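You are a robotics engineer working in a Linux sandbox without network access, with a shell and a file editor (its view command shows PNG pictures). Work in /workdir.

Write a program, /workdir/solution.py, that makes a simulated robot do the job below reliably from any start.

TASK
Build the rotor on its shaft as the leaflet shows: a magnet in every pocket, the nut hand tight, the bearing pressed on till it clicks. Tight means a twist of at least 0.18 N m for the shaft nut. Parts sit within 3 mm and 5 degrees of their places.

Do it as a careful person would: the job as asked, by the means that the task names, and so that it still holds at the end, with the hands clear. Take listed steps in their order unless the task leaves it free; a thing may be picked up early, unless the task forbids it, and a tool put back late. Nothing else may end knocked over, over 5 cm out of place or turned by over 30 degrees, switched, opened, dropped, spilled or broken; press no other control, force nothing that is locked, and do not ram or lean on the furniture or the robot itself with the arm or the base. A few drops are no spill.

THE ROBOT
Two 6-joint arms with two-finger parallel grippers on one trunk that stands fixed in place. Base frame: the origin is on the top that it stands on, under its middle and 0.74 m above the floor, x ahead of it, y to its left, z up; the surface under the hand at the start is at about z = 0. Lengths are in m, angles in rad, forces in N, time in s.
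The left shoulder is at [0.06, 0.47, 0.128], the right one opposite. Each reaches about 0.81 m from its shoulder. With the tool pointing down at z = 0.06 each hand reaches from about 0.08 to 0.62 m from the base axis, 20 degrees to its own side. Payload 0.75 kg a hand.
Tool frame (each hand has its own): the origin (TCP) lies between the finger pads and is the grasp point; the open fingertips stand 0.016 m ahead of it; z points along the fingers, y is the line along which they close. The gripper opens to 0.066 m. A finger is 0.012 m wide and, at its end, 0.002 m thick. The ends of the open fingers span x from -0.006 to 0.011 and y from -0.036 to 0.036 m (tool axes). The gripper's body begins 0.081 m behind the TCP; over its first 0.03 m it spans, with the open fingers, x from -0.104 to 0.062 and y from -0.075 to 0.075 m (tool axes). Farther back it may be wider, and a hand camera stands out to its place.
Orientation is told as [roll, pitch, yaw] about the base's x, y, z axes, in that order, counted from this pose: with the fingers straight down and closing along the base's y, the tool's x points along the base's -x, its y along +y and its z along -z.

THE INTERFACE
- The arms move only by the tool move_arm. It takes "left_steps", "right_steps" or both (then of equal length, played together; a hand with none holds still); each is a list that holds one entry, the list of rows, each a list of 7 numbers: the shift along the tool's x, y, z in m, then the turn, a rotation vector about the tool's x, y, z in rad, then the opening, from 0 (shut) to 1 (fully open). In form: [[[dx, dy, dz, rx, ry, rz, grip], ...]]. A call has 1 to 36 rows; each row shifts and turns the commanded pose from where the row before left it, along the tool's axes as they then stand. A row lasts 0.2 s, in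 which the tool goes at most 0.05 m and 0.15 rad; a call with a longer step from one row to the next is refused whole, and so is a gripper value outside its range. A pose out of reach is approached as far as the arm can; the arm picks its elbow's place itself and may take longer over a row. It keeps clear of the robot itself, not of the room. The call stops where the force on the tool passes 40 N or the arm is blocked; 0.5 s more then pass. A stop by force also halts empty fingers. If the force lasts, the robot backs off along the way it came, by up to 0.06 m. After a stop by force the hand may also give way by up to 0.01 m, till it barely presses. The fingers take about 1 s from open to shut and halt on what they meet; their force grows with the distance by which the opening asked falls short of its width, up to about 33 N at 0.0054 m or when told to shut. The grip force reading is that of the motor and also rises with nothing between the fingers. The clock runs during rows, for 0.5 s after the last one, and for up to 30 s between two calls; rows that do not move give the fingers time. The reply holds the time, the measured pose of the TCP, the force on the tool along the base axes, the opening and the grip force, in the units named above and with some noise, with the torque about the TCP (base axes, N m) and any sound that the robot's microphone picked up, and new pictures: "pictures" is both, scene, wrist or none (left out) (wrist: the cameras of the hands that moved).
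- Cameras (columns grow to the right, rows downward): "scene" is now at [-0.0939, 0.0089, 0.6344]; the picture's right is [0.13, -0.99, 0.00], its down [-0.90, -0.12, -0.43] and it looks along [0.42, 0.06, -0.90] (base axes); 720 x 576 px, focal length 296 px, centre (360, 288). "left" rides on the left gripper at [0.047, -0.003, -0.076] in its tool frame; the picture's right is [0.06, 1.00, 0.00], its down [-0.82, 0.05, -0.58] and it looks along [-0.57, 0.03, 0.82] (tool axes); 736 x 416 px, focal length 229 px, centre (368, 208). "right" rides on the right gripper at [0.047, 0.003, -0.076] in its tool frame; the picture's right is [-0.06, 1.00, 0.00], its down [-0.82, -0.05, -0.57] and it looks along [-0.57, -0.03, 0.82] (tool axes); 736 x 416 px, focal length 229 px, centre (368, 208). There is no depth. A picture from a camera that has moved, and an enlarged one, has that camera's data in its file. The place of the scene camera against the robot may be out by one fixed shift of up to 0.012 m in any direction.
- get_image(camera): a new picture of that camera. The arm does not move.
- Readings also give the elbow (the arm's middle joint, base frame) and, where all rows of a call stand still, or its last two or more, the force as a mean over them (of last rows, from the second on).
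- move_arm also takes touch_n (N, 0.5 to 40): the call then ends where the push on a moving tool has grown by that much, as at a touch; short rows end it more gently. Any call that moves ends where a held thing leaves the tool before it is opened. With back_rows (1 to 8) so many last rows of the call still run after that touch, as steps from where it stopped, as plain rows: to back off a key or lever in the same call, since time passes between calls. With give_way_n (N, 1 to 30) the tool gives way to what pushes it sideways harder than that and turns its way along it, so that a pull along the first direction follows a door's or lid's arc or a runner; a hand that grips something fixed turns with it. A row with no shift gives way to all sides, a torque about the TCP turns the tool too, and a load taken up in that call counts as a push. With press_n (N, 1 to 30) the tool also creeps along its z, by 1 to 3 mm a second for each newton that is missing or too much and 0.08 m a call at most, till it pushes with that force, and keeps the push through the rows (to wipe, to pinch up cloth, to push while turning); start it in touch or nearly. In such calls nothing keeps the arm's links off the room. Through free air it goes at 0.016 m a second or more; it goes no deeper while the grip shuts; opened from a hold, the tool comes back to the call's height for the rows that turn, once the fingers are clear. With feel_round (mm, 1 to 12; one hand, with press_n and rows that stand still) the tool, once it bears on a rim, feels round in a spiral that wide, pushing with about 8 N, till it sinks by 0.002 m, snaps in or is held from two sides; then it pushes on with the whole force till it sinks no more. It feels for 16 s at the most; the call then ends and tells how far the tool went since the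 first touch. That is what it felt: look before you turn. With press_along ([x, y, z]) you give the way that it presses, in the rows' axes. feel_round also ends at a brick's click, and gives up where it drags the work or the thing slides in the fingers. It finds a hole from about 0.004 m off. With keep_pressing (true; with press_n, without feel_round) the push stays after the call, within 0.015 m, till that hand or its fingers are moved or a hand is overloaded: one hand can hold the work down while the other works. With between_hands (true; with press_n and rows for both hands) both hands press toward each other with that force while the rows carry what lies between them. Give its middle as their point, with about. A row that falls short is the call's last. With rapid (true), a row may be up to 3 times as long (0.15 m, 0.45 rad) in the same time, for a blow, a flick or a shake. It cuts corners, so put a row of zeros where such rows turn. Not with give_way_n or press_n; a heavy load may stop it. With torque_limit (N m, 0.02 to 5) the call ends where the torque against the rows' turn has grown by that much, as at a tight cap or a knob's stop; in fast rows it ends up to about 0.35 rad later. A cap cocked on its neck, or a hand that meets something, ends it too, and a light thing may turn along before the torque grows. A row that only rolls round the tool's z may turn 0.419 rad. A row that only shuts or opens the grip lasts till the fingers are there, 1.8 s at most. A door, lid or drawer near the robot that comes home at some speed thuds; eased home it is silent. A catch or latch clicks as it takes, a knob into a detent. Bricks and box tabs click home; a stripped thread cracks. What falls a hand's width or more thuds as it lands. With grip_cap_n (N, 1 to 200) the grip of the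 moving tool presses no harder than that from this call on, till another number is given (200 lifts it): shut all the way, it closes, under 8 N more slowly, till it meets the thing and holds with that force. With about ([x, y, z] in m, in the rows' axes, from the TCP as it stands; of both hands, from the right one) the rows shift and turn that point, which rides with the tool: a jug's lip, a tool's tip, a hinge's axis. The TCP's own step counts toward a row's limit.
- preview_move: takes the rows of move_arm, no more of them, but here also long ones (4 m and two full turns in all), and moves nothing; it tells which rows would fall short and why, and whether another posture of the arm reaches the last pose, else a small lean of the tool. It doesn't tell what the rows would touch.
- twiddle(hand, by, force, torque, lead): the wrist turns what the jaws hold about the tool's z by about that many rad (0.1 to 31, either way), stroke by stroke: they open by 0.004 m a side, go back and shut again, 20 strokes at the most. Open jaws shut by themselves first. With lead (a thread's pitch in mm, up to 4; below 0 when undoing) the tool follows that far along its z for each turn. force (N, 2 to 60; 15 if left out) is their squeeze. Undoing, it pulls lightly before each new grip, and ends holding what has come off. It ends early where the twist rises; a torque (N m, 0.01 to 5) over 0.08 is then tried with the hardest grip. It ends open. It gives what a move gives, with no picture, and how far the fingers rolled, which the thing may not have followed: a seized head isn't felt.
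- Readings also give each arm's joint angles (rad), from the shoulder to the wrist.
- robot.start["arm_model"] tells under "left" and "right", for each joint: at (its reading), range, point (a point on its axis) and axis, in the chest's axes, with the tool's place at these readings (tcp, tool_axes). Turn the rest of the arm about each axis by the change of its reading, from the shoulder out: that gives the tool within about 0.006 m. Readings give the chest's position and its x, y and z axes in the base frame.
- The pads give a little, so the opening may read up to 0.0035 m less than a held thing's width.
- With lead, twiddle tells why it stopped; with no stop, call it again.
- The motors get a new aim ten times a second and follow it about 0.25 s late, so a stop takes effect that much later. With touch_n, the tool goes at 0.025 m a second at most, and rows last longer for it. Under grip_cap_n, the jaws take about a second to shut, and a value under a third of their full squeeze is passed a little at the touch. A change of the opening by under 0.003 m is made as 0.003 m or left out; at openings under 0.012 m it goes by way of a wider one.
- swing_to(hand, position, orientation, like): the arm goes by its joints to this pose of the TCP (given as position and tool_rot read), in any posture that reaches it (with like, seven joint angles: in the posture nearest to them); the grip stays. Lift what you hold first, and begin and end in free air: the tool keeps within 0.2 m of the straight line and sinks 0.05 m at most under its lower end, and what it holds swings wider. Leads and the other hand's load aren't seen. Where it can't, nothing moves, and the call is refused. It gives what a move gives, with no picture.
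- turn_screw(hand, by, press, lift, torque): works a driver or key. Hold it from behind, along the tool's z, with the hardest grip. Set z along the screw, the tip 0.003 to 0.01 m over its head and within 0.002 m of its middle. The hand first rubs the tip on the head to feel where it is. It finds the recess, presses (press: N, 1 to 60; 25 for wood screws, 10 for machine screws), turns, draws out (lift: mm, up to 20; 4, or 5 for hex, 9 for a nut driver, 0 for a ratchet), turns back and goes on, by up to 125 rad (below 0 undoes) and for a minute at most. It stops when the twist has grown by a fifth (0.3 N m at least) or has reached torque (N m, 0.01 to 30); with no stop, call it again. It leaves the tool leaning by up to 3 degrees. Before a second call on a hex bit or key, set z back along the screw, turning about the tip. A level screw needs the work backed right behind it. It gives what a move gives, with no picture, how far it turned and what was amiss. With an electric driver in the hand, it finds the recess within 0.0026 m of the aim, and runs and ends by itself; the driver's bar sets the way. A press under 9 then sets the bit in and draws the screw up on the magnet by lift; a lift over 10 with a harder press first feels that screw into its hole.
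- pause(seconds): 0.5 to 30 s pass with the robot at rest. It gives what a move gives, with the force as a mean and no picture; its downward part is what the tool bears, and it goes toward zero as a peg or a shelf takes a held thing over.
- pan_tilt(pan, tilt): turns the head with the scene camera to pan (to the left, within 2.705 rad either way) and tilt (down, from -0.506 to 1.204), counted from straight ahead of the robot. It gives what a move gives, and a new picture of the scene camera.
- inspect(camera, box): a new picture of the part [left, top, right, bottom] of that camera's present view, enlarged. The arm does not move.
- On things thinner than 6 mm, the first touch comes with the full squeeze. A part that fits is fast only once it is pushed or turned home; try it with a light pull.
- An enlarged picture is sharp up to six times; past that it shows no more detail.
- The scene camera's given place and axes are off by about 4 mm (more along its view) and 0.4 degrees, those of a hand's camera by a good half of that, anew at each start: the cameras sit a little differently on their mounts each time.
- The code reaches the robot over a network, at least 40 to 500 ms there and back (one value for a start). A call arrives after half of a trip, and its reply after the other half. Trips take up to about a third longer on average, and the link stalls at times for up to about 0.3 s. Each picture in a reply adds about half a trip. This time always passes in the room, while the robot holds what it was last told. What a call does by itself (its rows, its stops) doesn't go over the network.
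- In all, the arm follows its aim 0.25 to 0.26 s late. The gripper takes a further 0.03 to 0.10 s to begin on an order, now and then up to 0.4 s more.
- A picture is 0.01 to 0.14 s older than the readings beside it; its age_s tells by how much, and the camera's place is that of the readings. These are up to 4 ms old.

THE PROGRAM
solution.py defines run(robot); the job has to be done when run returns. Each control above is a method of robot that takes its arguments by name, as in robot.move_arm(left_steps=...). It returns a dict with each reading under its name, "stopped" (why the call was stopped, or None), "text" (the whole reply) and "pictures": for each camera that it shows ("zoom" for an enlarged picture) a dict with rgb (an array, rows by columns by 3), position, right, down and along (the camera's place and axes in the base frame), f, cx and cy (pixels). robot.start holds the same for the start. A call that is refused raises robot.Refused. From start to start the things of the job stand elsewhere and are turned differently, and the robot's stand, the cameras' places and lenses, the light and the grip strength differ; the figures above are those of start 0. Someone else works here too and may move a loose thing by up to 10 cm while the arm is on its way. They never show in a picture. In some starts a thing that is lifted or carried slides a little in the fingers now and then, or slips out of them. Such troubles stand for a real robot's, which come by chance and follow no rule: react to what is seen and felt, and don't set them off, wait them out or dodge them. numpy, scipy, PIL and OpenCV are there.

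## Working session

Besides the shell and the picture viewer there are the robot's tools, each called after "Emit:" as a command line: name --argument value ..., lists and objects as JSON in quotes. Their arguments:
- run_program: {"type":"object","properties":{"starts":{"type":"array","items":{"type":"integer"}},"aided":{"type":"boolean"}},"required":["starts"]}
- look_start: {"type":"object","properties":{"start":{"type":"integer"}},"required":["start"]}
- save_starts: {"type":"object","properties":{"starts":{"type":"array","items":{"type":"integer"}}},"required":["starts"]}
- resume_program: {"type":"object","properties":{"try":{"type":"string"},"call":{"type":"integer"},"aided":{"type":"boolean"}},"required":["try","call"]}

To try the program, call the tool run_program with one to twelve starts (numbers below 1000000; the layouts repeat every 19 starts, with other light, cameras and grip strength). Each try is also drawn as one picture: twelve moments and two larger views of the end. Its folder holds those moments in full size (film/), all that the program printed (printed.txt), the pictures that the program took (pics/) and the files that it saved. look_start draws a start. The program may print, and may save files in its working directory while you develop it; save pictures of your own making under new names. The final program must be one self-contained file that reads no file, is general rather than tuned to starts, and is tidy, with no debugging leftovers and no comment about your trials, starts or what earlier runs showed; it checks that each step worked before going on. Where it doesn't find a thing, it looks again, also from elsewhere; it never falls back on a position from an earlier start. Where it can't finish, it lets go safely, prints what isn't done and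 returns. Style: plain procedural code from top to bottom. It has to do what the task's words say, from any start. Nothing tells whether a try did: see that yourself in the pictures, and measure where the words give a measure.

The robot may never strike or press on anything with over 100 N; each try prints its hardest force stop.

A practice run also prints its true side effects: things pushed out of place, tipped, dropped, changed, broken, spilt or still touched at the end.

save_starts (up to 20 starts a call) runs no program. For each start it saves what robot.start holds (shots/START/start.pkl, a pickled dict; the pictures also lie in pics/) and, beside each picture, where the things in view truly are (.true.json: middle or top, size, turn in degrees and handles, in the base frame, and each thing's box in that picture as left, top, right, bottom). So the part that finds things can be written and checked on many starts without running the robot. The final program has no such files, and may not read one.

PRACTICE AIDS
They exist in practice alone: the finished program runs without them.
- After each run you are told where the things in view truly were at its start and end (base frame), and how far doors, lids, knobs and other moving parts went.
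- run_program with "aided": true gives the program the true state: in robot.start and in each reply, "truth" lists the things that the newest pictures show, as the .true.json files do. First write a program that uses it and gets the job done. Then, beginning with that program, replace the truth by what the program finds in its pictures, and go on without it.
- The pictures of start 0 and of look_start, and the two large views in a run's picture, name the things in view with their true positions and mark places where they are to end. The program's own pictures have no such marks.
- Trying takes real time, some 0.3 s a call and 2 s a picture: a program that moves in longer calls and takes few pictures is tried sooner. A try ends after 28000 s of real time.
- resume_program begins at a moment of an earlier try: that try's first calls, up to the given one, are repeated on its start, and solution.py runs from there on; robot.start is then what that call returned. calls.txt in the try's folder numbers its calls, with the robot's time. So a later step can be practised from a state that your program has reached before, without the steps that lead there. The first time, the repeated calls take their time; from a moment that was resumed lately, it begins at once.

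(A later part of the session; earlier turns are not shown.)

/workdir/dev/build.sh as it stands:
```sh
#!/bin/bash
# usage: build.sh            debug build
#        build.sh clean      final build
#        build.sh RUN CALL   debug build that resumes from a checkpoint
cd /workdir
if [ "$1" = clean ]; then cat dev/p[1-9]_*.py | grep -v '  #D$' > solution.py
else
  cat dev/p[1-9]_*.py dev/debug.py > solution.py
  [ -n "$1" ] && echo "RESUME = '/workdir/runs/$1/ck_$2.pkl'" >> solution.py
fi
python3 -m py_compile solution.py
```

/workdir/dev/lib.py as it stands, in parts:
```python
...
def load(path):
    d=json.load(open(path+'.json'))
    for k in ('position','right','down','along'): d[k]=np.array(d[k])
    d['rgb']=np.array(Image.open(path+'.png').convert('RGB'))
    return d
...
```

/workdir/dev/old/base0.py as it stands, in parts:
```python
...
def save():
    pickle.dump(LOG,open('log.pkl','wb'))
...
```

View /workdir/runs/045_start1013/film.png

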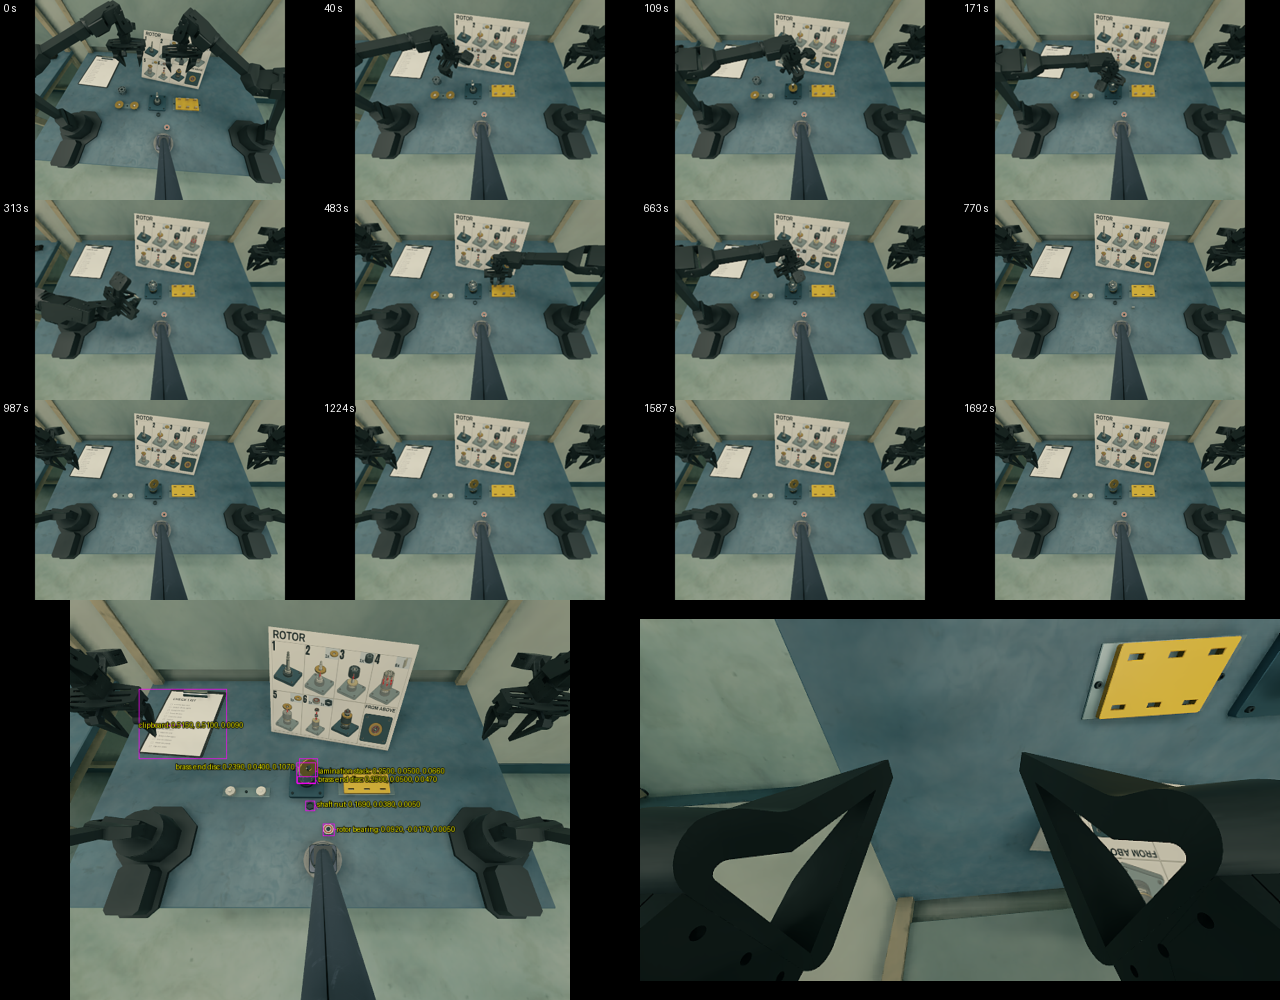

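View /workdir/runs/045_start1021/film.png

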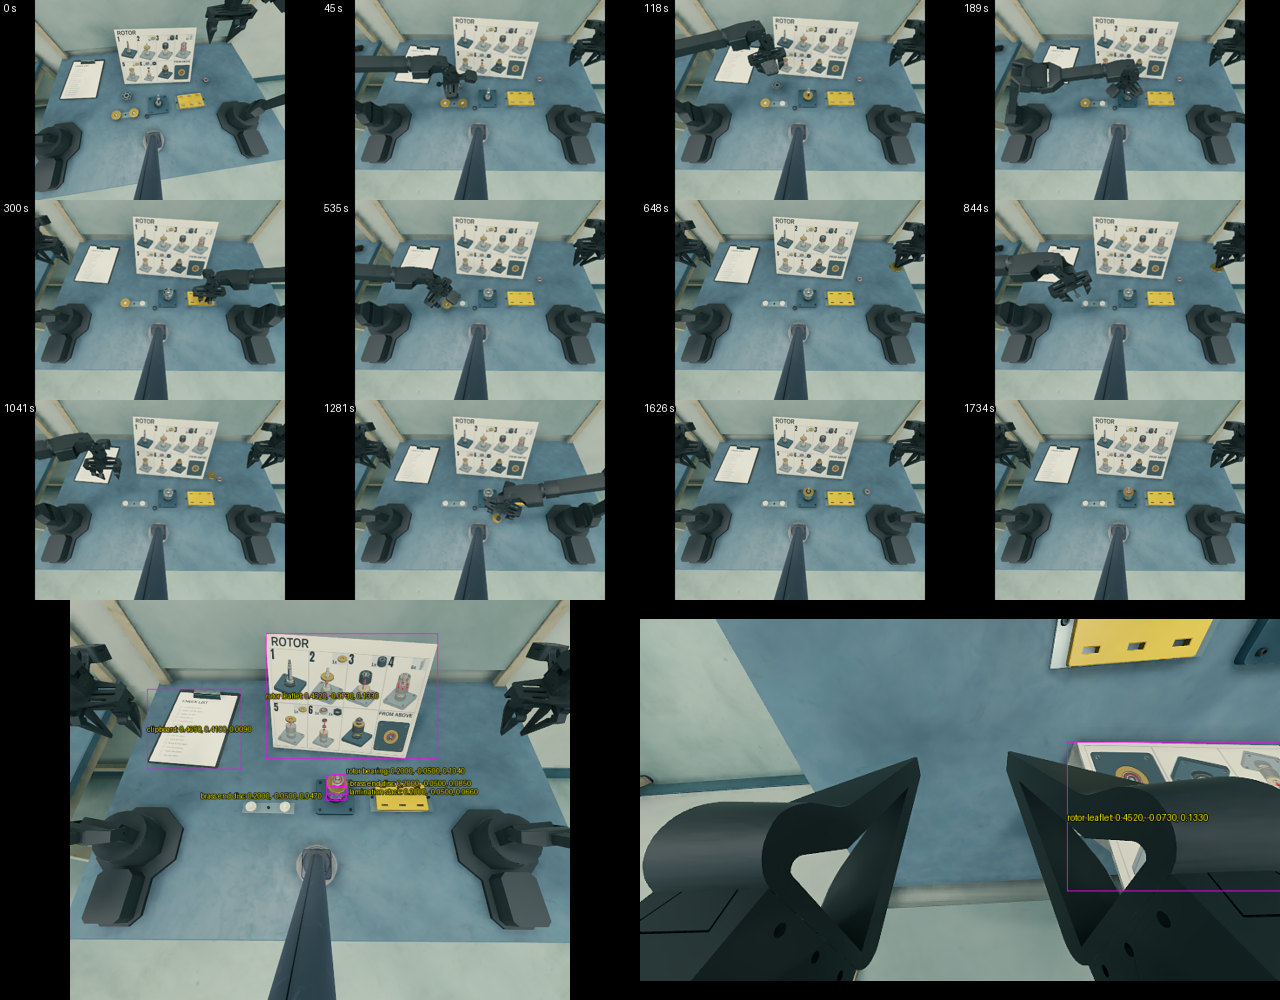

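```bash
cd /workdir; ls runs/045_start1013; ls runs/045_start1013/pics | wc -l; head -5 runs/045_start1013/calls.txt; grep -n -i -E 'left the tool|stop|thud|slip' runs/045_start1013/calls.txt | head -20; echo; grep -n -i -E 'left the tool|stop|thud|slip' runs/045_start1021/calls.txt | head
```

```text
calls.txt
film
film.png
pics
printed.txt
solution.py
404
1 2.6 s move_arm
2 6.0 s move_arm
3 7.2 s pan_tilt
4 7.3 s get_image
5 7.5 s inspect
```

```bash
cd /workdir; ls runs/045_start1021/film runs/045_start1013/film; ls runs/045_start1013/pics | sed -n 1,6p; python3 - <<'E'
import glob,os,re
for r in ('045_start1013','045_start1021'):
    calls=[l.split() for l in open(f'runs/{r}/calls.txt')]
    # long gaps and pan_tilts
    print(r,[ (c[0],c[1]) for c in calls if c[3]=='pan_tilt'])
E
```

```text
runs/045_start1013/film:
00_0s.png
01_40s.png
02_109s.png
03_171s.png
04_313s.png
05_483s.png
06_663s.png
07_770s.png
08_987s.png
09_1224s.png
10_1587s.png
11_1692s.png

runs/045_start1021/film:
00_0s.png
01_45s.png
02_118s.png
03_189s.png
04_300s.png
05_535s.png
06_648s.png
07_844s.png
08_1041s.png
09_1281s.png
10_1626s.png
11_1734s.png
000_left.json
000_left.png
000_right.json
000_right.png
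000_scene.json
000_scene.png
045_start1013 [('3', '7.2'), ('151', '235.9'), ('488', '769.4'), ('630', '986.8')]
045_start1021 [('3', '5.2'), ('343', '507.9'), ('421', '647.7'), ('957', '1625.4')]
```

```bash
cd /workdir; python3 - <<'E'
from PIL import Image
import glob
fs=['runs/045_start1021/film/05_535s.png','runs/045_start1021/film/06_648s.png','runs/045_start1021/film/07_844s.png','runs/045_start1021/film/08_1041s.png']
ims=[Image.open(f) for f in fs]
print(ims[0].size)
w,h=ims[0].size
M=Image.new('RGB',(2*w,2*h))
for k,i in enumerate(ims): M.paste(i,((k%2)*w,(k//2)*h))
M.save('/tmp/m1021.png')
E
ls runs/045_start1021/pics | grep png | tr '\n' ' ' | cut -c1-3500
```

```text
(640, 400)
000_left.png 000_right.png 000_scene.png 003_scene.png 004_scene.png 005_zoom.png 006_zoom.png 007_zoom.png 008_zoom.png 009_zoom.png 010_zoom.png 011_right.png 014_zoom.png 017_zoom.png 019_zoom.png 022_zoom.png 026_left.png 028_zoom.png 031_zoom.png 033_zoom.png 036_zoom.png 041_zoom.png 046_zoom.png 051_zoom.png 057_zoom.png 087_zoom.png 092_zoom.png 099_zoom.png 1005_zoom.png 1013_zoom.png 1018_zoom.png 1021_scene.png 1022_scene.png 1023_zoom.png 1024_zoom.png 1025_zoom.png 1026_zoom.png 1027_zoom.png 1028_zoom.png 1032_zoom.png 1038_zoom.png 1042_zoom.png 1045_zoom.png 1050_zoom.png 1055_zoom.png 1073_zoom.png 108_zoom.png 1096_zoom.png 114_zoom.png 147_zoom.png 153_zoom.png 156_zoom.png 164_zoom.png 169_zoom.png 170_zoom.png 184_zoom.png 188_zoom.png 192_zoom.png 200_zoom.png 205_zoom.png 206_zoom.png 222_zoom.png 226_zoom.png 229_zoom.png 238_zoom.png 243_zoom.png 244_zoom.png 257_zoom.png 261_zoom.png 264_zoom.png 271_zoom.png 277_zoom.png 278_zoom.png 292_zoom.png 296_zoom.png 300_zoom.png 308_zoom.png 314_zoom.png 315_zoom.png 328_zoom.png 332_zoom.png 335_zoom.png 343_zoom.png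 348_zoom.png 349_zoom.png 362_zoom.png 367_zoom.png 374_zoom.png 378_zoom.png 386_scene.png 387_scene.png 388_zoom.png 389_zoom.png 390_zoom.png 391_zoom.png 392_zoom.png 393_zoom.png 397_zoom.png 402_zoom.png 408_zoom.png 410_zoom.png 436_zoom.png 444_zoom.png 449_zoom.png 460_zoom.png 465_zoom.png 468_scene.png 469_scene.png 470_zoom.png 471_zoom.png 472_zoom.png 473_zoom.png 474_zoom.png 475_zoom.png 479_zoom.png 484_zoom.png 489_zoom.png 495_zoom.png 500_zoom.png 505_zoom.png 510_zoom.png 515_zoom.png 521_zoom.png 526_zoom.png 532_zoom.png 537_zoom.png 543_zoom.png 548_zoom.png 553_zoom.png 558_zoom.png 565_zoom.png 570_zoom.png 575_zoom.png 580_zoom.png 585_zoom.png 591_zoom.png 597_zoom.png 602_zoom.png 607_zoom.png 612_zoom.png 618_zoom.png 623_zoom.png 627_zoom.png 630_zoom.png 635_zoom.png 640_zoom.png 645_zoom.png 651_zoom.png 656_zoom.png 661_zoom.png 667_zoom.png 672_zoom.png 679_zoom.png 684_zoom.png 689_zoom.png 694_zoom.png 700_zoom.png 705_zoom.png 712_zoom.png 717_zoom.png 723_zoom.png 728_zoom.png 735_zoom.png 742_zoom.png 748_zoom.png 753_zoom.png 758_zoom.png 763_zoom.png 769_zoom.png 775_zoom.png 780_zoom.png 785_zoom.png 791_zoom.png 796_zoom.png 804_zoom.png 809_zoom.png 848_zoom.png 851_zoom.png 856_zoom.png 861_zoom.png 879_zoom.png 883_zoom.png 887_zoom.png 892_zoom.png 897_zoom.png 911_zoom.png 912_zoom.png 926_zoom.png 935_zoom.png 945_zoom.png 953_zoom.png 961_zoom.png 971_zoom.png 981_zoom.png 
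```

View /tmp/m1021.png

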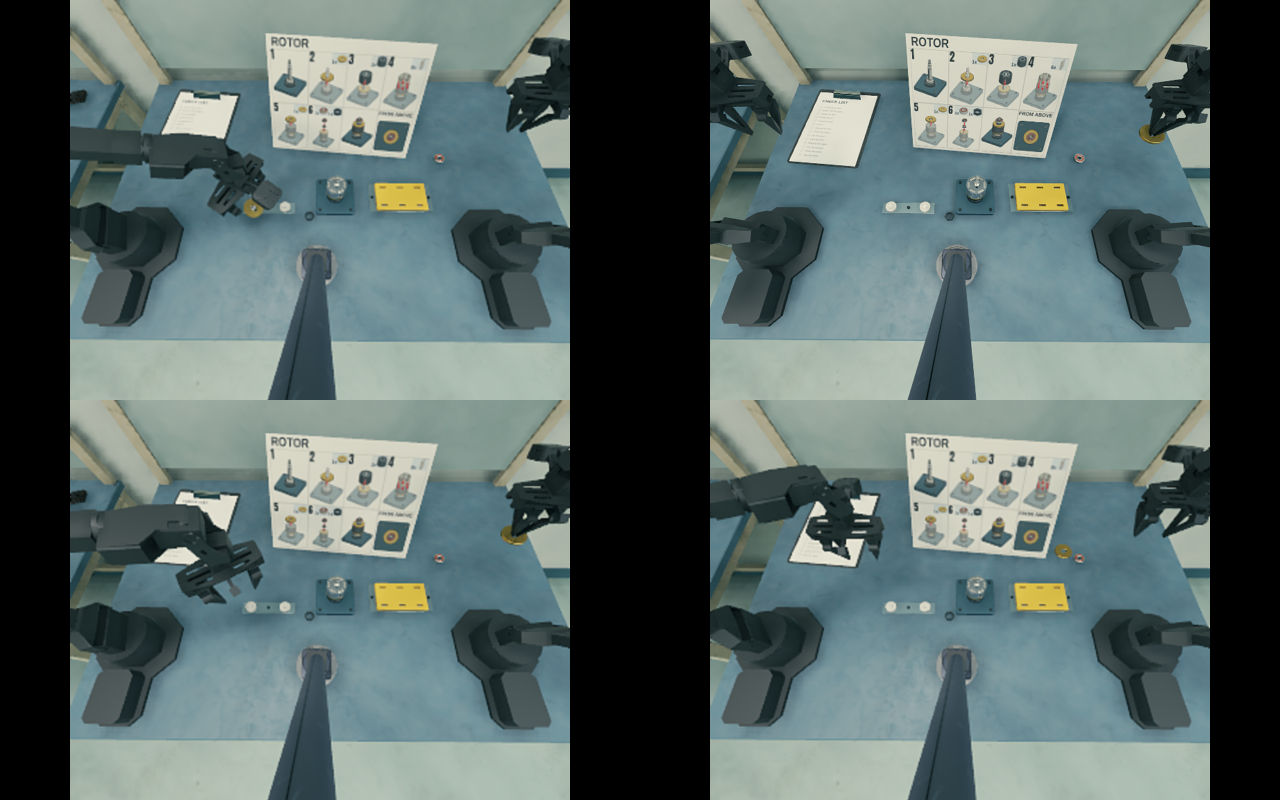

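```bash
cd /workdir; cat > dev/mont.py <<'E'
import sys,glob,re
from PIL import Image,ImageDraw
run,lo,hi=sys.argv[1],int(sys.argv[2]),int(sys.argv[3])
fs=sorted([f for f in glob.glob(f'/workdir/runs/{run}/pics/*.png') if lo<=int(f.split('/')[-1].split('_')[0])<=hi],key=lambda f:int(f.split('/')[-1].split('_')[0]))
cols=int(sys.argv[4]) if len(sys.argv)>4 else 3
w=1500//cols;h=w*416//736
M=Image.new('RGB',(cols*w,-(-len(fs)//cols)*h))
for k,f in enumerate(fs):
    i=Image.open(f).convert('RGB').resize((w,h)); ImageDraw.Draw(i).text((4,4),f.split('/')[-1],fill=(255,0,0)); M.paste(i,((k%cols)*w,(k//cols)*h))
M.save('/tmp/mont.png')
E
python3 dev/mont.py 045_start1021 362 468 4; sed -n 325,425p runs/045_start1021/calls.txt | awk '{printf "%s:%s:%s ",$1,$2,substr($4,1,4)}'
```

```text
325:478.2:insp 326:480.2:move 327:483.0:move 328:485.0:move 329:486.8:move 330:488.0:move 331:488.1:insp 332:489.4:move 333:490.6:move 334:492.1:move 335:492.2:insp 336:494.1:move 337:495.4:move 338:496.6:move 339:498.5:move 340:500.3:move 341:501.3:move 342:506.9:move 343:507.9:pan_ 344:508.1:get_ 345:508.2:insp 346:508.3:insp 347:508.4:insp 348:508.6:insp 349:508.8:insp 350:508.9:insp 351:512.3:move 352:514.3:move 353:515.3:move 354:515.3:insp 355:516.8:move 356:520.4:move 357:522.1:move 358:523.1:move 359:523.2:insp 360:528.2:move 361:533.4:move 362:535.4:move 363:536.5:move 364:536.6:insp 365:538.3:move 366:538.3:insp 367:540.2:move 368:541.5:move 369:542.9:move 370:544.3:move 371:545.9:move 372:547.5:move 373:548.8:move 374:550.7:move 375:552.1:move 376:553.5:move 377:554.8:move 378:557.6:move 379:560.4:move 380:563.2:move 381:565.0:move 382:566.4:move 383:568.0:move 384:569.1:move 385:570.7:move 386:574.5:move 387:576.4:move 388:582.0:move 389:586.5:move 390:588.7:move 391:588.8:insp 392:590.0:move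 393:592.1:move 394:593.3:move 395:594.5:move 396:595.7:move 397:596.9:move 398:596.9:insp 399:598.2:move 400:599.4:move 401:600.6:move 402:602.0:move 403:602.0:insp 404:604.3:move 405:605.5:move 406:611.6:move 407:615.5:move 408:617.4:move 409:622.1:move 410:625.7:move 411:627.5:move 412:628.5:move 413:628.5:insp 414:630.0:move 415:634.4:move 416:636.1:move 417:637.1:move 418:637.2:insp 419:639.6:move 420:646.6:move 421:647.7:pan_ 422:647.8:get_ 423:647.9:insp 424:648.0:insp 425:648.2:insp 
```

View /tmp/mont.png

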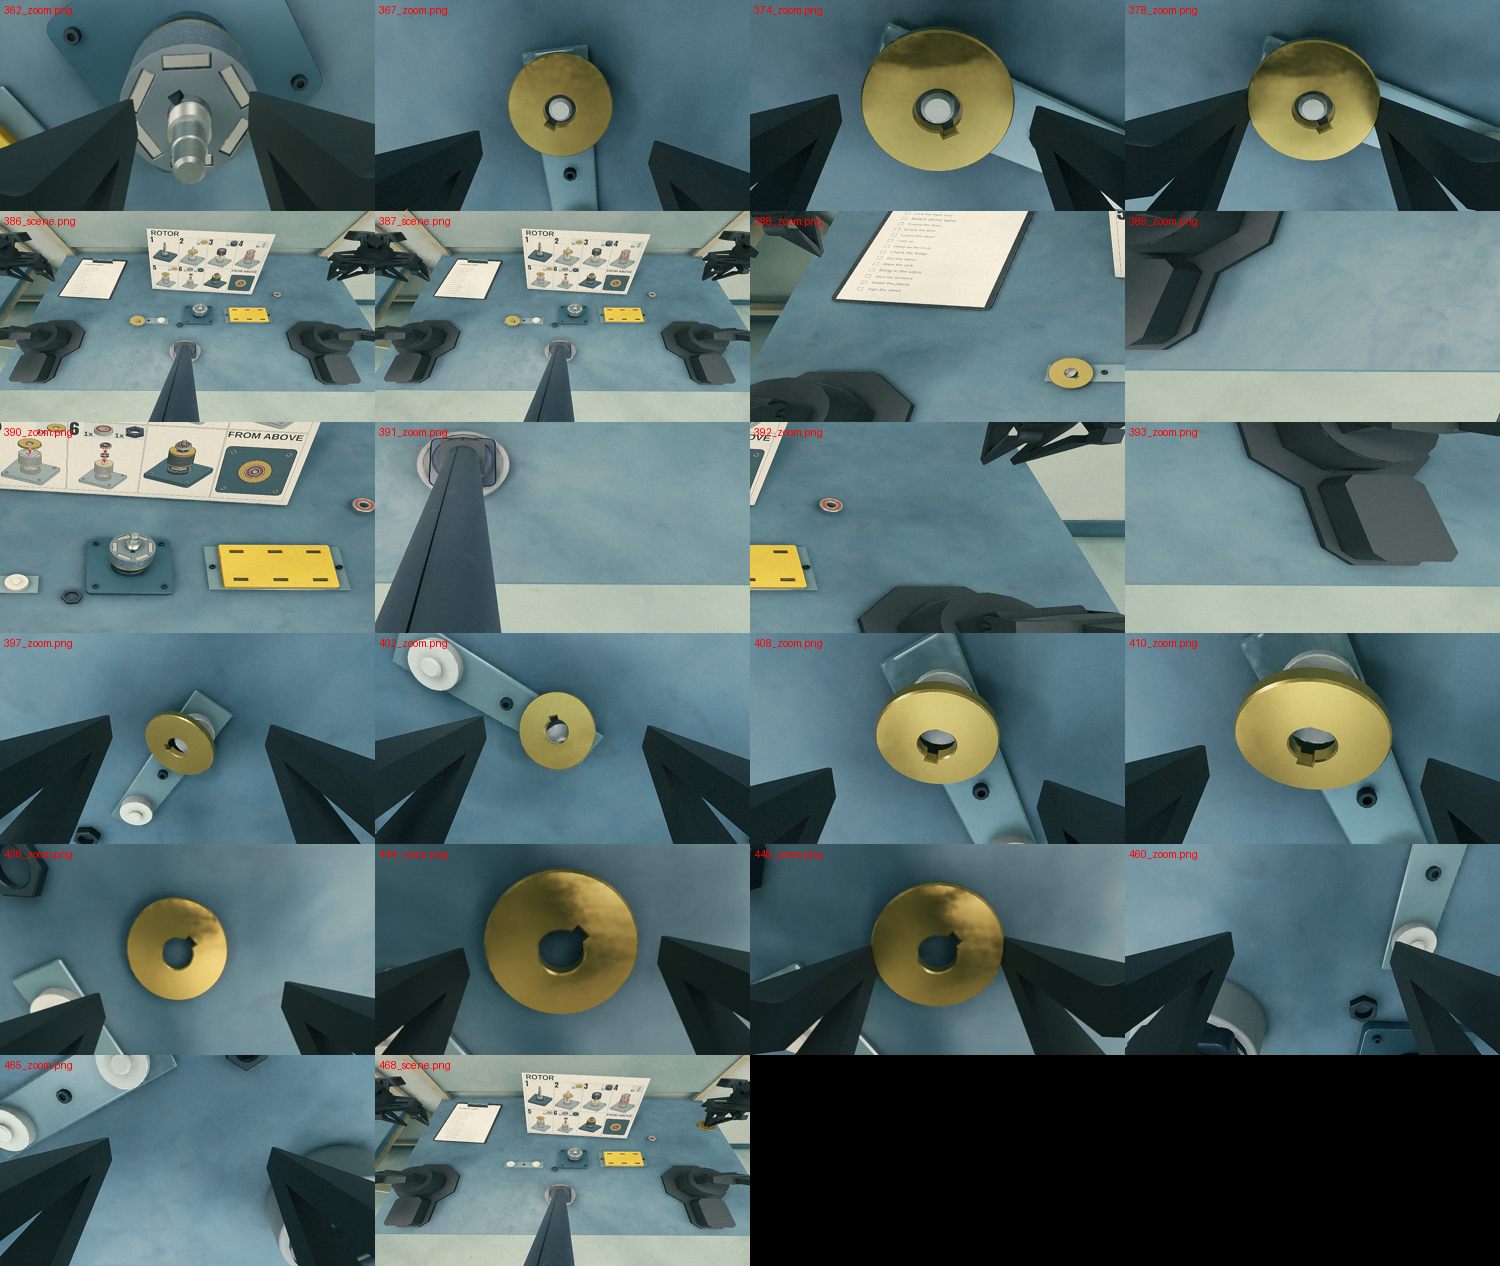

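```bash
cd /workdir; for k in 436 444 449 460 465; do python3 -c "
import json;d=json.load(open('runs/045_start1021/pics/${k}_zoom.json'));print($k,{a:(b if not isinstance(b,list) else [round(x,3) for x in b]) for a,b in d.items()})"; done; ls runs/045_start1013/pics | grep png | sort -n | tr '\n' ' ' | cut -c1-3000; cat dev/debug.py
```

```text
436 {'position': [0.06, 0.051, 0.148], 'right': [-0.941, 0.339, -0.013], 'down': [0.265, 0.758, 0.596], 'along': [0.212, 0.557, -0.803], 'f': 539.3, 'cx': 369.2, 'cy': 405.5, 'age_s': 0.109}
444 {'position': [0.064, 0.05, 0.095], 'right': [-0.916, 0.402, -0.014], 'down': [0.318, 0.744, 0.587], 'along': [0.246, 0.533, -0.809], 'f': 576.2, 'cx': 359.2, 'cy': 324.8, 'age_s': 0.124}
449 {'position': [0.069, 0.051, 0.086], 'right': [-0.923, 0.385, -0.016], 'down': [0.302, 0.749, 0.59], 'along': [0.239, 0.539, -0.807], 'f': 456.5, 'cx': 363.0, 'cy': 294.6, 'age_s': 0.117}
460 {'position': [0.082, 0.166, 0.178], 'right': [0.995, 0.082, -0.063], 'down': [0.104, -0.795, 0.598], 'along': [-0.001, -0.601, -0.799], 'f': 479.5, 'cx': 372.2, 'cy': 275.9, 'age_s': 0.114}
465 {'position': [0.163, 0.049, 0.176], 'right': [-0.417, -0.907, 0.062], 'down': [-0.704, 0.365, 0.609], 'along': [-0.575, 0.21, -0.791], 'f': 476.9, 'cx': 376.3, 'cy': 265.2, 'age_s': 0.109}
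000_left.png 000_right.png 000_scene.png 004_scene.png 005_scene.png 006_zoom.png 007_zoom.png 008_zoom.png 009_zoom.png 010_zoom.png 011_zoom.png 012_right.png 015_zoom.png 018_zoom.png 020_zoom.png 023_zoom.png 027_left.png 029_zoom.png 032_zoom.png 034_zoom.png 037_zoom.png 042_zoom.png 046_zoom.png 053_zoom.png 059_zoom.png 090_zoom.png 096_zoom.png 100_zoom.png 108_zoom.png 115_zoom.png 145_zoom.png 151_zoom.png 154_zoom.png 162_zoom.png 175_zoom.png 179_zoom.png 182_scene.png 183_scene.png 184_zoom.png 185_zoom.png 186_zoom.png 187_zoom.png 188_zoom.png 189_zoom.png 193_zoom.png 199_zoom.png 205_zoom.png 210_zoom.png 216_zoom.png 218_zoom.png 251_zoom.png 257_zoom.png 263_zoom.png 265_zoom.png 299_zoom.png 302_zoom.png 311_zoom.png 316_zoom.png 317_zoom.png 329_zoom.png 334_zoom.png 337_zoom.png 345_zoom.png 350_zoom.png 351_zoom.png 366_zoom.png 370_zoom.png 373_zoom.png 381_zoom.png 386_zoom.png 387_zoom.png 401_zoom.png 402_zoom.png 414_zoom.png 418_zoom.png 422_zoom.png 430_zoom.png 449_zoom.png 454_zoom.png 461_zoom.png 466_zoom.png 467_zoom.png 479_zoom.png 484_zoom.png 488_zoom.png 499_zoom.png 520_zoom.png 524_zoom.png 532_zoom.png 540_scene.png 541_scene.png 542_zoom.png 543_zoom.png 544_zoom.png 545_zoom.png 546_zoom.png 547_zoom.png 551_zoom.png 556_zoom.png 560_zoom.png 567_zoom.png 576_zoom.png 581_zoom.png 582_zoom.png 592_zoom.png 597_zoom.png 600_zoom.png 612_zoom.png 617_zoom.png 618_zoom.png 630_zoom.png 636_zoom.png 641_zoom.png 646_zoom.png 651_zoom.png 677_zoom.png 681_zoom.png 684_zoom.png 686_scene.png 687_scene.png 688_zoom.png 689_zoom.png 690_zoom.png 691_zoom.png 692_zoom.png 693_zoom.png 697_zoom.png 702_zoom.png 707_zoom.png 712_zoom.png 717_zoom.png 723_zoom.png 728_zoom.png 733_zoom.png 738_zoom.png 743_zoom.png 748_zoom.png 753_zoom.png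 759_zoom.png 764_zoom.png 770_zoom.png 775_zoom.png 780_zoom.png 785_zoom.png 790_zoom.png 796_zoom.png 801_zoom.png 806_zoom.png 812_zoom.png 817_zoom.png 822_zoom.png 827_zoom.png 834_zoom.png 839_zoom.png 844_zoom.png 849_zoom.png 854_zoom.png 857_zoom.png 861_zoom.png 866_zoom.png 873_zoom.png 878_zoom.png 884_zoom.png 889_zoom.png 895_zoom.png 900_zoom.png 906_zoom.png 911_zoom.png 917_zoom.png 922_zoom.png 928_zoom.png 933_zoom.png 939_zoom.png 944_zoom.png 950_zoom.png 955_zoom.png 962_zoom.png 967_zoom.png 972_zoom.png 977_zoom.png 983_zoom.png 988_zoom.png 993_zoom.png 998_zoom.png 1003_zoom.png 1009_zoom.png 1015_zoom.png 1020_zoom.png 1025_zoom.png 1030_zoom.png 1036_zoom.png 1041_zoom.png 1047_zoom.png 1052_zoom.png 1059_zoom.png 1064_zoom.png 1071_zoom.png 1077_zoom.png 1083_zoom.png 1088_zoom.png 1094_zoom.png 1101_zoom.png 

# ================================================================ DEBUG
import pickle, time, functools, os, traceback
from PIL import Image
np.set_printoptions(precision=2, suppress=True, linewidth=220)
U = np.repeat([MM, DEG], 3)
DBG = SimpleNamespace(log=open('log.txt', 'w'), n=0, robot=None, views=[], t=0.0, p=0)
def log(*a):
    print('[%3d %5.0fs]' % (DBG.n, DBG.t), *a, file=DBG.log); DBG.log.flush()
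def xyh(T):
    return None if T is None else np.r_[T[:3, 3] / MM, heading(T) / DEG, lean(T) / DEG].round(1)
class Spy:
    def __init__(s, robot):
        s._r = robot; s.start = robot.start; s.Refused = robot.Refused
    def __getattr__(s, name):
        f = getattr(s._r, name)
        def g(**kw):
            DBG.n += 1
            r = f(**kw)
            if name in ('inspect', 'get_image', 'pan_tilt') or r.get('pictures'):
                META.setdefault('pics', {})[DBG.n] = DBG.p; DBG.p += len(r['pictures'])
            DBG.t = r.get('time_s', DBG.t); DBG.truth = r.get('truth', getattr(DBG, 'truth', None))
            extra = [l for l in r.get('text', '').split('\n') if not l.startswith(('time_s', 'left_', 'right_', 'chest', 'head', 'stops so far', 'truth', 'left joints', 'right joints'))]
            if name not in ('inspect', 'get_image') and (extra or r.get('stopped')): log('   >>', name, extra or r.get('stopped'))
            return r
        return g
def wrapped(name):
    def deco(w):
        f = globals()[name]
        globals()[name] = functools.wraps(f)(lambda *a, **k: w(f, *a, **k))
    return deco
@wrapped('make_view')
def _(f, picture, camera):
    v = f(picture, camera); v.n = DBG.n; v.pic = {k: picture[k] for k in ('f', 'cx', 'cy')}; v.items = []; v.arm = None; v.truth = getattr(DBG, 'truth', None)
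    DBG.views.append(v)
    if len(DBG.views) > 3: flush(DBG.views.pop(0))
    return v
@wrapped('hand_view')
def _(f, arm, *a, **k):
    v = f(arm, *a, **k); v.arm = dict(tool=arm.tool.copy(), gap=arm.gap, mount=arm.mount.copy(), name=arm.name); return v
@wrapped('support')
def _(f, view, T, edges):
    r = f(view, T, edges)
    if hasattr(view, 'items'): view.items.append((r, T, edges))
    return r
META = {}
def flush(v):
    best = {}
    for r, T, e in v.items:
        key = (len(e) // 30, tuple(np.round(T[:2, 3] / 0.03)))
        if key not in best or r[0] > best[key][0][0]: best[key] = (r, T, e)
    items = sorted(best.values(), key=lambda x: -x[0][0])[:12]
    META[v.n] = dict(truth=v.truth, camera=v.camera, pic=v.pic, arm=v.arm, items=[(r, T, e.astype(np.float32)) for r, T, e in items])
    if v.image.shape[1] > 1000: Image.fromarray(np.clip(v.image ** 2 / 255, 0, 255).astype(np.uint8)).save('scene_%03d.jpg' % v.n, quality=95)
@wrapped('find_in_scene')
def _(f, view, part, *a, **k):
    t = time.process_time(); r = f(view, part, *a, **k); log('scene', part.name, [xyh(T) for T in r], '%.1fs' % (time.process_time() - t)); return r
@wrapped('locate')
def _(f, view, part, *a, **k):
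    r = f(view, part, *a, **k); log('  locate', part.name, ['%.2f %s' % (s, xyh(T)[:4]) for s, T in r[:4]]); return r
@wrapped('solve_offsets')
def _(f, arm, stand, sights):
    before = difference(true_pose(arm, sights[-1][0]) @ sights[-1][1], stand) / U
    f(arm, stand, sights); log('calib', arm.name, 'miss', before, 'offsets', arm.offsets / DEG, arm.shift / MM)
@wrapped('face_key')
def _(f, stand, views):
    r = f(stand, views); log('stand', xyh(r)); return r
def state(arm, tag, T=None):
    r = arm.reply
    log('  ', tag, 'z %.1f' % (arm.tool[2, 3] / MM), '' if T is None else (difference(arm.tool, T) / U).round(1), 'F', r.get(arm.name + '_mean force', r.get(arm.name + '_wrist_force')), 'gap %.1f' % (arm.gap / MM))
@wrapped('drive')
def _(f, arm, path, rest=2, learn=True, **k):
    q0, a0, lag = arm.joints.copy(), inverse(arm, arm.aim), arm.lag.copy()
    r = f(arm, path, rest, learn, **k)
    META.setdefault('drives', []).append(dict(n=DBG.n, arm=arm.name, q0=q0, a0=a0, goal=path[-1], rows=len(path), aim=inverse(arm, arm.aim), q1=arm.joints.copy(), lag=lag, learn=learn, done=r, gap=arm.gap, J=forward(arm, arm.joints)[1], w=np.r_[arm.reply.get(arm.name + '_mean force', arm.reply[arm.name + '_wrist_force']), arm.reply[arm.name + '_ft_torque']]))
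    return r
RESUME = None
def checkpoint(job, extra=None):
    arms = [{k: v for k, v in vars(a).items() if k not in ('robot', 'reply')} for a in job.arms]
    rest = {k: v for k, v in vars(job).items() if k not in ('robot', 'arms', 'steps', 'last', 'view', 'first_view')}
    for v in (job.first_view, job.view):
        vf = os.path.abspath('view_%d.pkl' % v.n)
        if not os.path.exists(vf): pickle.dump(SimpleNamespace(**dict(vars(v), items=[], image=np.round(v.image).astype(np.uint8))), open(vf, 'wb'))
    extra = dict(view='view_%d.pkl' % job.view.n, first_view='view_%d.pkl' % job.first_view.n, last=getattr(getattr(job, 'last', None), 'name', None))
    pickle.dump(dict(arms=arms, rest=rest, left=len(job.steps), n=DBG.n, extra=extra), open('ck_%d.pkl' % DBG.n, 'wb'))
def truth_of(part, T):
    ts = [t for t in (getattr(DBG, 'truth', None) or []) if part.name in t['name']]
    if not ts: return ''
    c = apply(T, (0, 0, part.height / 2)); t = min(ts, key=lambda t: norm(np.array(t['centre']) - c))
    return 'TRUE %s %s' % (np.round(np.array(t['centre']) * 1000).astype(int), t['yaw']) + (' tilt %s' % t['tilt'] if t.get('tilt') else '')
@wrapped('run')
def _(f, robot):
    global prepare, make_arm
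    spy = Spy(robot)
    if RESUME:
        ck = pickle.load(open(RESUME, 'rb')); DBG.n = ck['n']
        def make_arm(robot, name):
            a = SimpleNamespace(robot=robot, **[a for a in ck['arms'] if a['name'] == name][0]); a.reply = robot.start; return a
        def prepare(job):
            vars(job).update(ck['rest']); job.steps = job.steps[-ck['left']:]
            for k in ('view', 'first_view'):
                v = pickle.load(open(os.path.dirname(RESUME) + '/' + ck['extra'][k], 'rb')); v.image = v.image.astype(np.float32); setattr(job, k, v)
            job.last = ([a for a in job.arms if a.name == ck['extra']['last']] + [None])[0]
    try:
        f(spy)
    finally:
        for v in DBG.views: flush(v)
        pickle.dump(META, open('meta.pkl', 'wb'))
```

```bash
cd /workdir; python3 dev/mont.py 045_start1013 630 686 3; sed -n 575,632p runs/045_start1013/calls.txt | awk '{printf "%s:%s:%s ",$1,$2,substr($4,1,4)}'
```

```text
575:888.3:move 576:888.4:insp 577:890.4:move 578:894.2:move 579:898.6:move 580:900.6:move 581:900.7:insp 582:902.0:move 583:903.8:move 584:905.0:move 585:906.2:move 586:906.3:insp 587:907.7:move 588:908.9:move 589:910.1:move 590:911.5:move 591:911.6:insp 592:913.5:move 593:915.5:move 594:918.1:move 595:919.3:move 596:919.4:insp 597:920.8:move 598:921.9:move 599:923.1:move 600:924.3:move 601:925.5:move 602:926.7:move 603:927.9:move 604:929.1:move 605:930.3:move 606:931.5:move 607:933.3:move 608:935.2:move 609:937.0:move 610:942.8:move 611:944.8:move 612:950.6:move 613:952.6:move 614:958.5:move 615:960.5:move 616:966.3:move 617:968.3:move 618:969.5:move 619:970.9:move 620:972.5:move 621:972.6:insp 622:973.9:move 623:976.7:move 624:977.7:move 625:977.8:insp 626:980.6:move 627:981.6:move 628:981.7:insp 629:985.7:move 630:986.8:pan_ 631:987.0:get_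 632:987.1:insp 
```

View /tmp/mont.png

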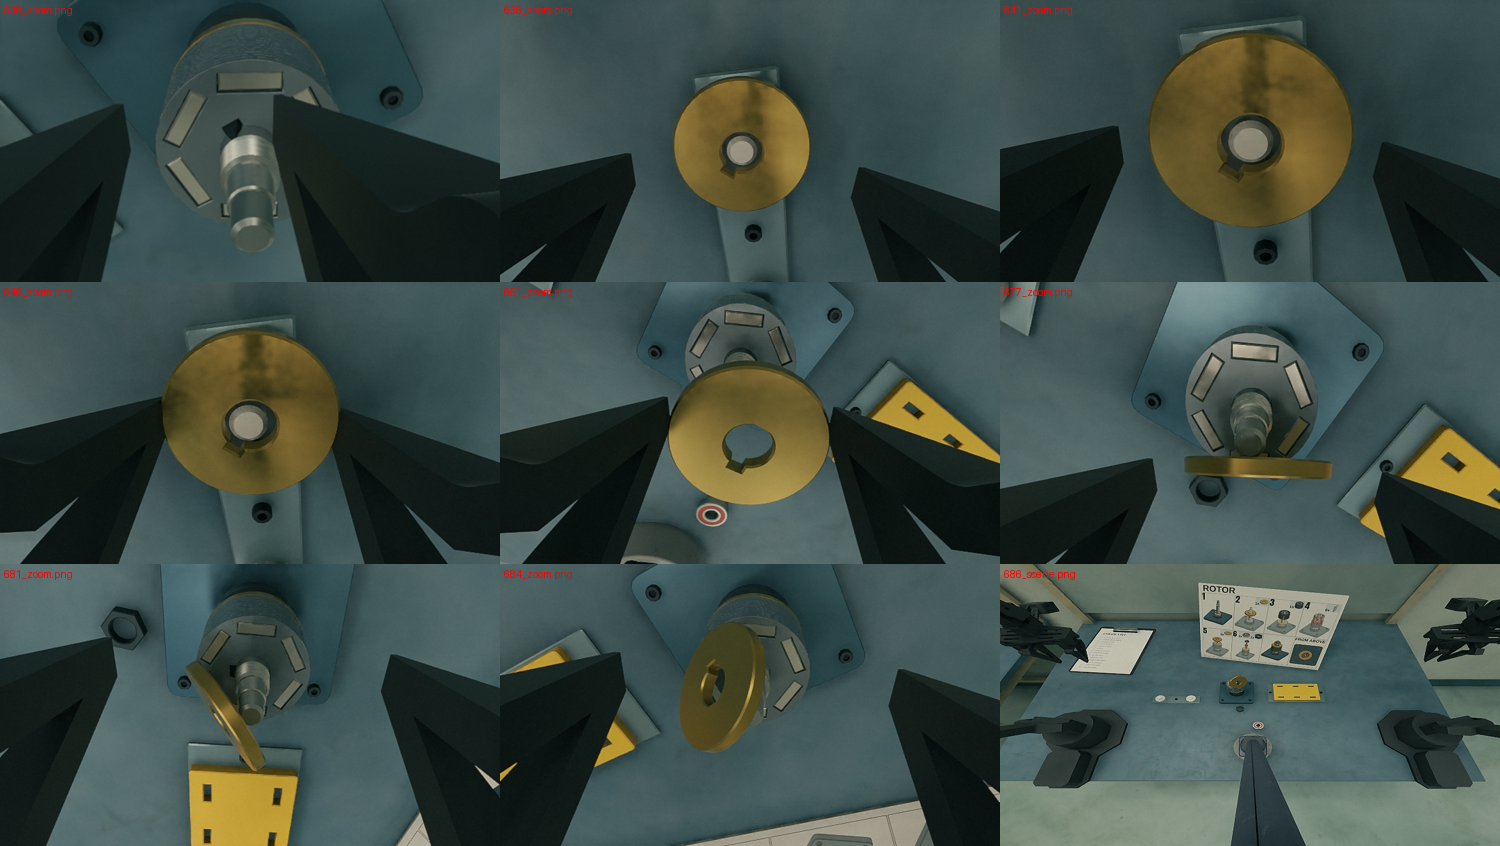

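```bash
cd /workdir; dev/build.sh
```

```text
(no output)
```

Emit:
run_program --starts '[1013,1021]' --aided true

```text
start 1013: the program ran to its end; ended at 1127 s after 699 calls; force stops 0; side effects: none; picture: runs/046_start1013/film.png
truly, at the start (base frame, m): lamination stack middle [0.322, 0.294, 0.016], turned 86.0 degrees; brass end disc middle [0.215, 0.192, 0.017], turned -120.0 degrees; brass end disc middle [0.215, 0.288, 0.017], turned -40.0 degrees; magnet blank middle [0.222, -0.09, 0.02], turned -90.0 degrees; magnet blank middle [0.222, -0.14, 0.02], turned -90.0 degrees; magnet blank middle [0.222, -0.19, 0.02], turned -90.0 degrees; magnet blank middle [0.278, -0.09, 0.02], turned -90.0 degrees; magnet blank middle [0.278, -0.14, 0.02], turned -90.0 degrees; magnet blank middle [0.278, -0.19, 0.02], turned -90.0 degrees; shaft nut middle [0.169, 0.038, 0.005], turned -69.0 degrees; rotor bearing middle [0.092, -0.017, 0.005], turned 52.0 degrees; rotor leaflet middle [0.513, -0.041, 0.133], turned -101.0 degrees
truly, at the end (base frame, m): lamination stack middle [0.25, 0.05, 0.066], turned -89.0 degrees; brass end disc middle [0.25, 0.05, 0.047], turned -89.0 degrees; brass end disc middle [0.25, 0.05, 0.085], turned -87.0 degrees; rotor bearing middle [0.25, 0.05, 0.104], turned -118.0 degrees; clipboard middle [0.515, 0.51, 0.009], turned -95.0 degrees
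The nut is tightened with 0.33 N m.
The bearing is home, with a click.

start 1021: the program ran to its end; ended at 921 s after 578 calls; force stops 0; side effects: none; picture: runs/046_start1021/film.png
truly, at the start (base frame, m): lamination stack middle [0.274, 0.128, 0.016], turned -19.0 degrees; brass end disc middle [0.165, 0.092, 0.017], turned -120.0 degrees; brass end disc middle [0.165, 0.188, 0.017], turned -40.0 degrees; magnet blank middle [0.172, -0.19, 0.02], turned -90.0 degrees; magnet blank middle [0.172, -0.24, 0.02], turned -90.0 degrees; magnet blank middle [0.172, -0.29, 0.02], turned -90.0 degrees; magnet blank middle [0.228, -0.19, 0.02], turned -90.0 degrees; magnet blank middle [0.228, -0.24, 0.02], turned -90.0 degrees; magnet blank middle [0.228, -0.29, 0.02], turned -90.0 degrees; shaft nut middle [0.14, 0.022, 0.005], turned -144.0 degrees; rotor bearing middle [0.335, -0.379, 0.005], turned -127.0 degrees; rotor leaflet middle [0.452, -0.073, 0.133], turned -95.0 degrees; clipboard middle [0.465, 0.41, 0.009], turned -95.0 degrees
truly, at the end (base frame, m): lamination stack middle [0.2, -0.05, 0.066], turned -92.0 degrees; brass end disc middle [0.2, -0.05, 0.047], turned -93.0 degrees; brass end disc middle [0.2, -0.05, 0.085], turned -87.0 degrees; rotor bearing middle [0.2, -0.05, 0.104], turned -148.0 degrees; clipboard middle [0.465, 0.41, 0.009], turned -95.0 degrees; rotor leaflet middle [0.452, -0.073, 0.133], turned -95.0 degrees
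The nut is tightened with 0.35 N m.
The bearing is home, with a click.
```

```bash
cd /workdir; cat > dev/probe.py <<'E'
def run(robot):
    print(robot.start['text'][:1500])
    for cam in ('left', 'right', 'scene'):
        r = robot.get_image(camera=cam)
        print(cam, [t for t in r.get('truth', []) if 'disc' in t['name']])
E
cp dev/probe.py solution.py
```

```text
(no output)
```

Emit:
resume_program --try "045_start1021" --call 405 --aided true

```text
start 1021: the program ran to its end; ended at 606 s after 3 calls; force stops 0; side effects: none; picture: runs/047_start1021/film.png
truly, at the start (base frame, m): lamination stack middle [0.274, 0.128, 0.016], turned -19.0 degrees; brass end disc middle [0.165, 0.092, 0.017], turned -120.0 degrees; brass end disc middle [0.165, 0.188, 0.017], turned -40.0 degrees; magnet blank middle [0.172, -0.19, 0.02], turned -90.0 degrees; magnet blank middle [0.172, -0.24, 0.02], turned -90.0 degrees; magnet blank middle [0.172, -0.29, 0.02], turned -90.0 degrees; magnet blank middle [0.228, -0.19, 0.02], turned -90.0 degrees; magnet blank middle [0.228, -0.24, 0.02], turned -90.0 degrees; magnet blank middle [0.228, -0.29, 0.02], turned -90.0 degrees; shaft nut middle [0.14, 0.022, 0.005], turned -144.0 degrees; rotor bearing middle [0.335, -0.379, 0.005], turned -127.0 degrees; rotor leaflet middle [0.452, -0.073, 0.133], turned -95.0 degrees; clipboard middle [0.465, 0.41, 0.009], turned -95.0 degrees
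truly, at the end (base frame, m): lamination stack middle [0.2, -0.05, 0.066], turned -90.0 degrees; brass end disc middle [0.085, 0.08, 0.003], turned -71.0 degrees; shaft nut middle [0.14, 0.022, 0.005], turned -144.0 degrees; rotor bearing middle [0.335, -0.379, 0.005], turned -127.0 degrees; clipboard middle [0.465, 0.41, 0.009], turned -95.0 degrees; rotor leaflet middle [0.452, -0.073, 0.133], turned -95.0 degrees
time_s: 605.5
left_position: [0.2616, 0.4253, 0.2206]
left_tool_rot: [-0.096, -0.014, 0.002]
left_wrist_force: [-0.1, 0.8, 0.8]
left_mean force: [0.65, -0.22, 0.29]
left_ft_torque: [0.0, 0.04, -0.01]
left_finger_gap: 0.0659
left_gripper_force: 0.0
left_joint angles: [0.129, -0.527, 0.0, 2.091, 0.093, 1.552, 0.127]
left_elbow: [-0.039, 0.4831, 0.4169]
right_position: [0.0825, 0.0869, 0.0104]
right_tool_rot: [-0.012, 0.023, 1.244]
right_wrist_force: [-0.3, 5.2, -1.8]
right_mean force: [0.5, 5.41, -0.42]
right_ft_torque: [-0.04, 0.0, -0.01]
right_finger_gap: 0.0
right_gripper_force: 25.7
right_joint angles: [1.532, 0.88, 0.0, 0.904, -0.005, 1.384, 0.286]
right_elbow: [0.0699, -0.2009, 0.273]
right joints allow a turn about the tool's z of: [2.618, -2.269]
chest position: [-0.0, 0.0001, 0.128]
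chest axes: [[1.0, 0.0, 0.0], [0.0, 1.0, 0.0], [0.0, 0.0, 1.0]]
head pan, tilt: [0.0, 1.15]
left [{'name': 'brass end disc', 'centre': [0.2, -0.05, 0.047], 'size': [0.054, 0.054, 0.006], 'yaw': -90.0, 'tilt': 0, 'foot_top_z': [0.044, 0.05]}, {'name': 'brass end disc', 'centre': [0.085, 0.08, 0.003], 'size': [0.054, 0.054, 0.006], 'yaw': -71.0, 'tilt': 0, 'foot_top_z': [0.0, 0.006]}]
right [{'name': 'brass end disc', 'centre': [0.2, -0.05, 0.047], 'size': [0.054, 0.054, 0.006], 'yaw': -90.0, 'tilt': 0, 'foot_top_z': [0.044, 0.05]}, {'name': 'brass end disc', 'centre': [0.085, 0.08, 0.003], 'size': [0.054, 0.054, 0.006], 'yaw': -71.0, 'tilt': 0, 'foot_top_z': [0.0, 0.006]}]
scene [{'name': 'brass end disc', 'centre': [0.085, 0.08, 0.003], 'size': [0.054, 0.054, 0.006], 'yaw': -71.0, 'tilt': 0, 'foot_top_z': [0.0, 0.006]}]
```

Emit:
resume_program --try "045_start1013" --call 596 --aided true

```text
start 1013: the program ran to its end; ended at 920 s after 3 calls; force stops 0; side effects: rotor disc is still touched; picture: runs/048_start1013/film.png
truly, at the start (base frame, m): lamination stack middle [0.322, 0.294, 0.016], turned 86.0 degrees; brass end disc middle [0.215, 0.192, 0.017], turned -120.0 degrees; brass end disc middle [0.215, 0.288, 0.017], turned -40.0 degrees; magnet blank middle [0.222, -0.09, 0.02], turned -90.0 degrees; magnet blank middle [0.222, -0.14, 0.02], turned -90.0 degrees; magnet blank middle [0.222, -0.19, 0.02], turned -90.0 degrees; magnet blank middle [0.278, -0.09, 0.02], turned -90.0 degrees; magnet blank middle [0.278, -0.14, 0.02], turned -90.0 degrees; magnet blank middle [0.278, -0.19, 0.02], turned -90.0 degrees; shaft nut middle [0.169, 0.038, 0.005], turned -69.0 degrees; rotor bearing middle [0.092, -0.017,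 0.005], turned 52.0 degrees; rotor leaflet middle [0.513, -0.041, 0.133], turned -101.0 degrees
truly, at the end (base frame, m): lamination stack middle [0.25, 0.05, 0.066], turned -91.0 degrees; brass end disc middle [0.25, 0.05, 0.047], turned -90.0 degrees; brass end disc middle [0.246, 0.043, 0.144], turned -84.0 degrees; magnet blank middle [0.268, 0.04, 0.066], turned 59.0 degrees; magnet blank middle [0.251, 0.071, 0.066], turned 179.0 degrees; magnet blank middle [0.268, 0.06, 0.066], turned 119.0 degrees; magnet blank middle [0.232, 0.061, 0.066], turned -121.0 degrees; shaft nut middle [0.169, 0.038, 0.005], turned -69.0 degrees; rotor bearing middle [0.092, -0.017, 0.005], turned 52.0 degrees; rotor leaflet middle [0.513, -0.041, 0.133], turned -101.0 degrees
2.01 times; it has an f, cx and cy of its own
left [{'name': 'brass end disc', 'centre': [0.25, 0.05, 0.047], 'size': [0.054, 0.054, 0.006], 'yaw': -90.0, 'tilt': 0, 'foot_top_z': [0.044, 0.05]}, {'name': 'brass end disc', 'centre': [0.246, 0.043, 0.144], 'size': [0.054, 0.054, 0.006], 'yaw': -84.0, 'tilt': 3, 'foot_top_z': [0.139, 0.148]}]
right [{'name': 'brass end disc', 'centre': [0.25, 0.05, 0.047], 'size': [0.054, 0.054, 0.006], 'yaw': -90.0, 'tilt': 0, 'foot_top_z': [0.044, 0.05]}, {'name': 'brass end disc', 'centre': [0.246, 0.043, 0.144], 'size': [0.054, 0.054, 0.006], 'yaw': -84.0, 'tilt': 3, 'foot_top_z': [0.139, 0.148]}]
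scene [{'name': 'brass end disc', 'centre': [0.25, 0.05, 0.047], 'size': [0.054, 0.054, 0.006], 'yaw': -90.0, 'tilt': 0, 'foot_top_z': [0.044, 0.05]}, {'name': 'brass end disc', 'centre': [0.246, 0.043, 0.144], 'size': [0.054, 0.054, 0.006], 'yaw': -84.0, 'tilt': 3, 'foot_top_z': [0.139, 0.148]}]
```

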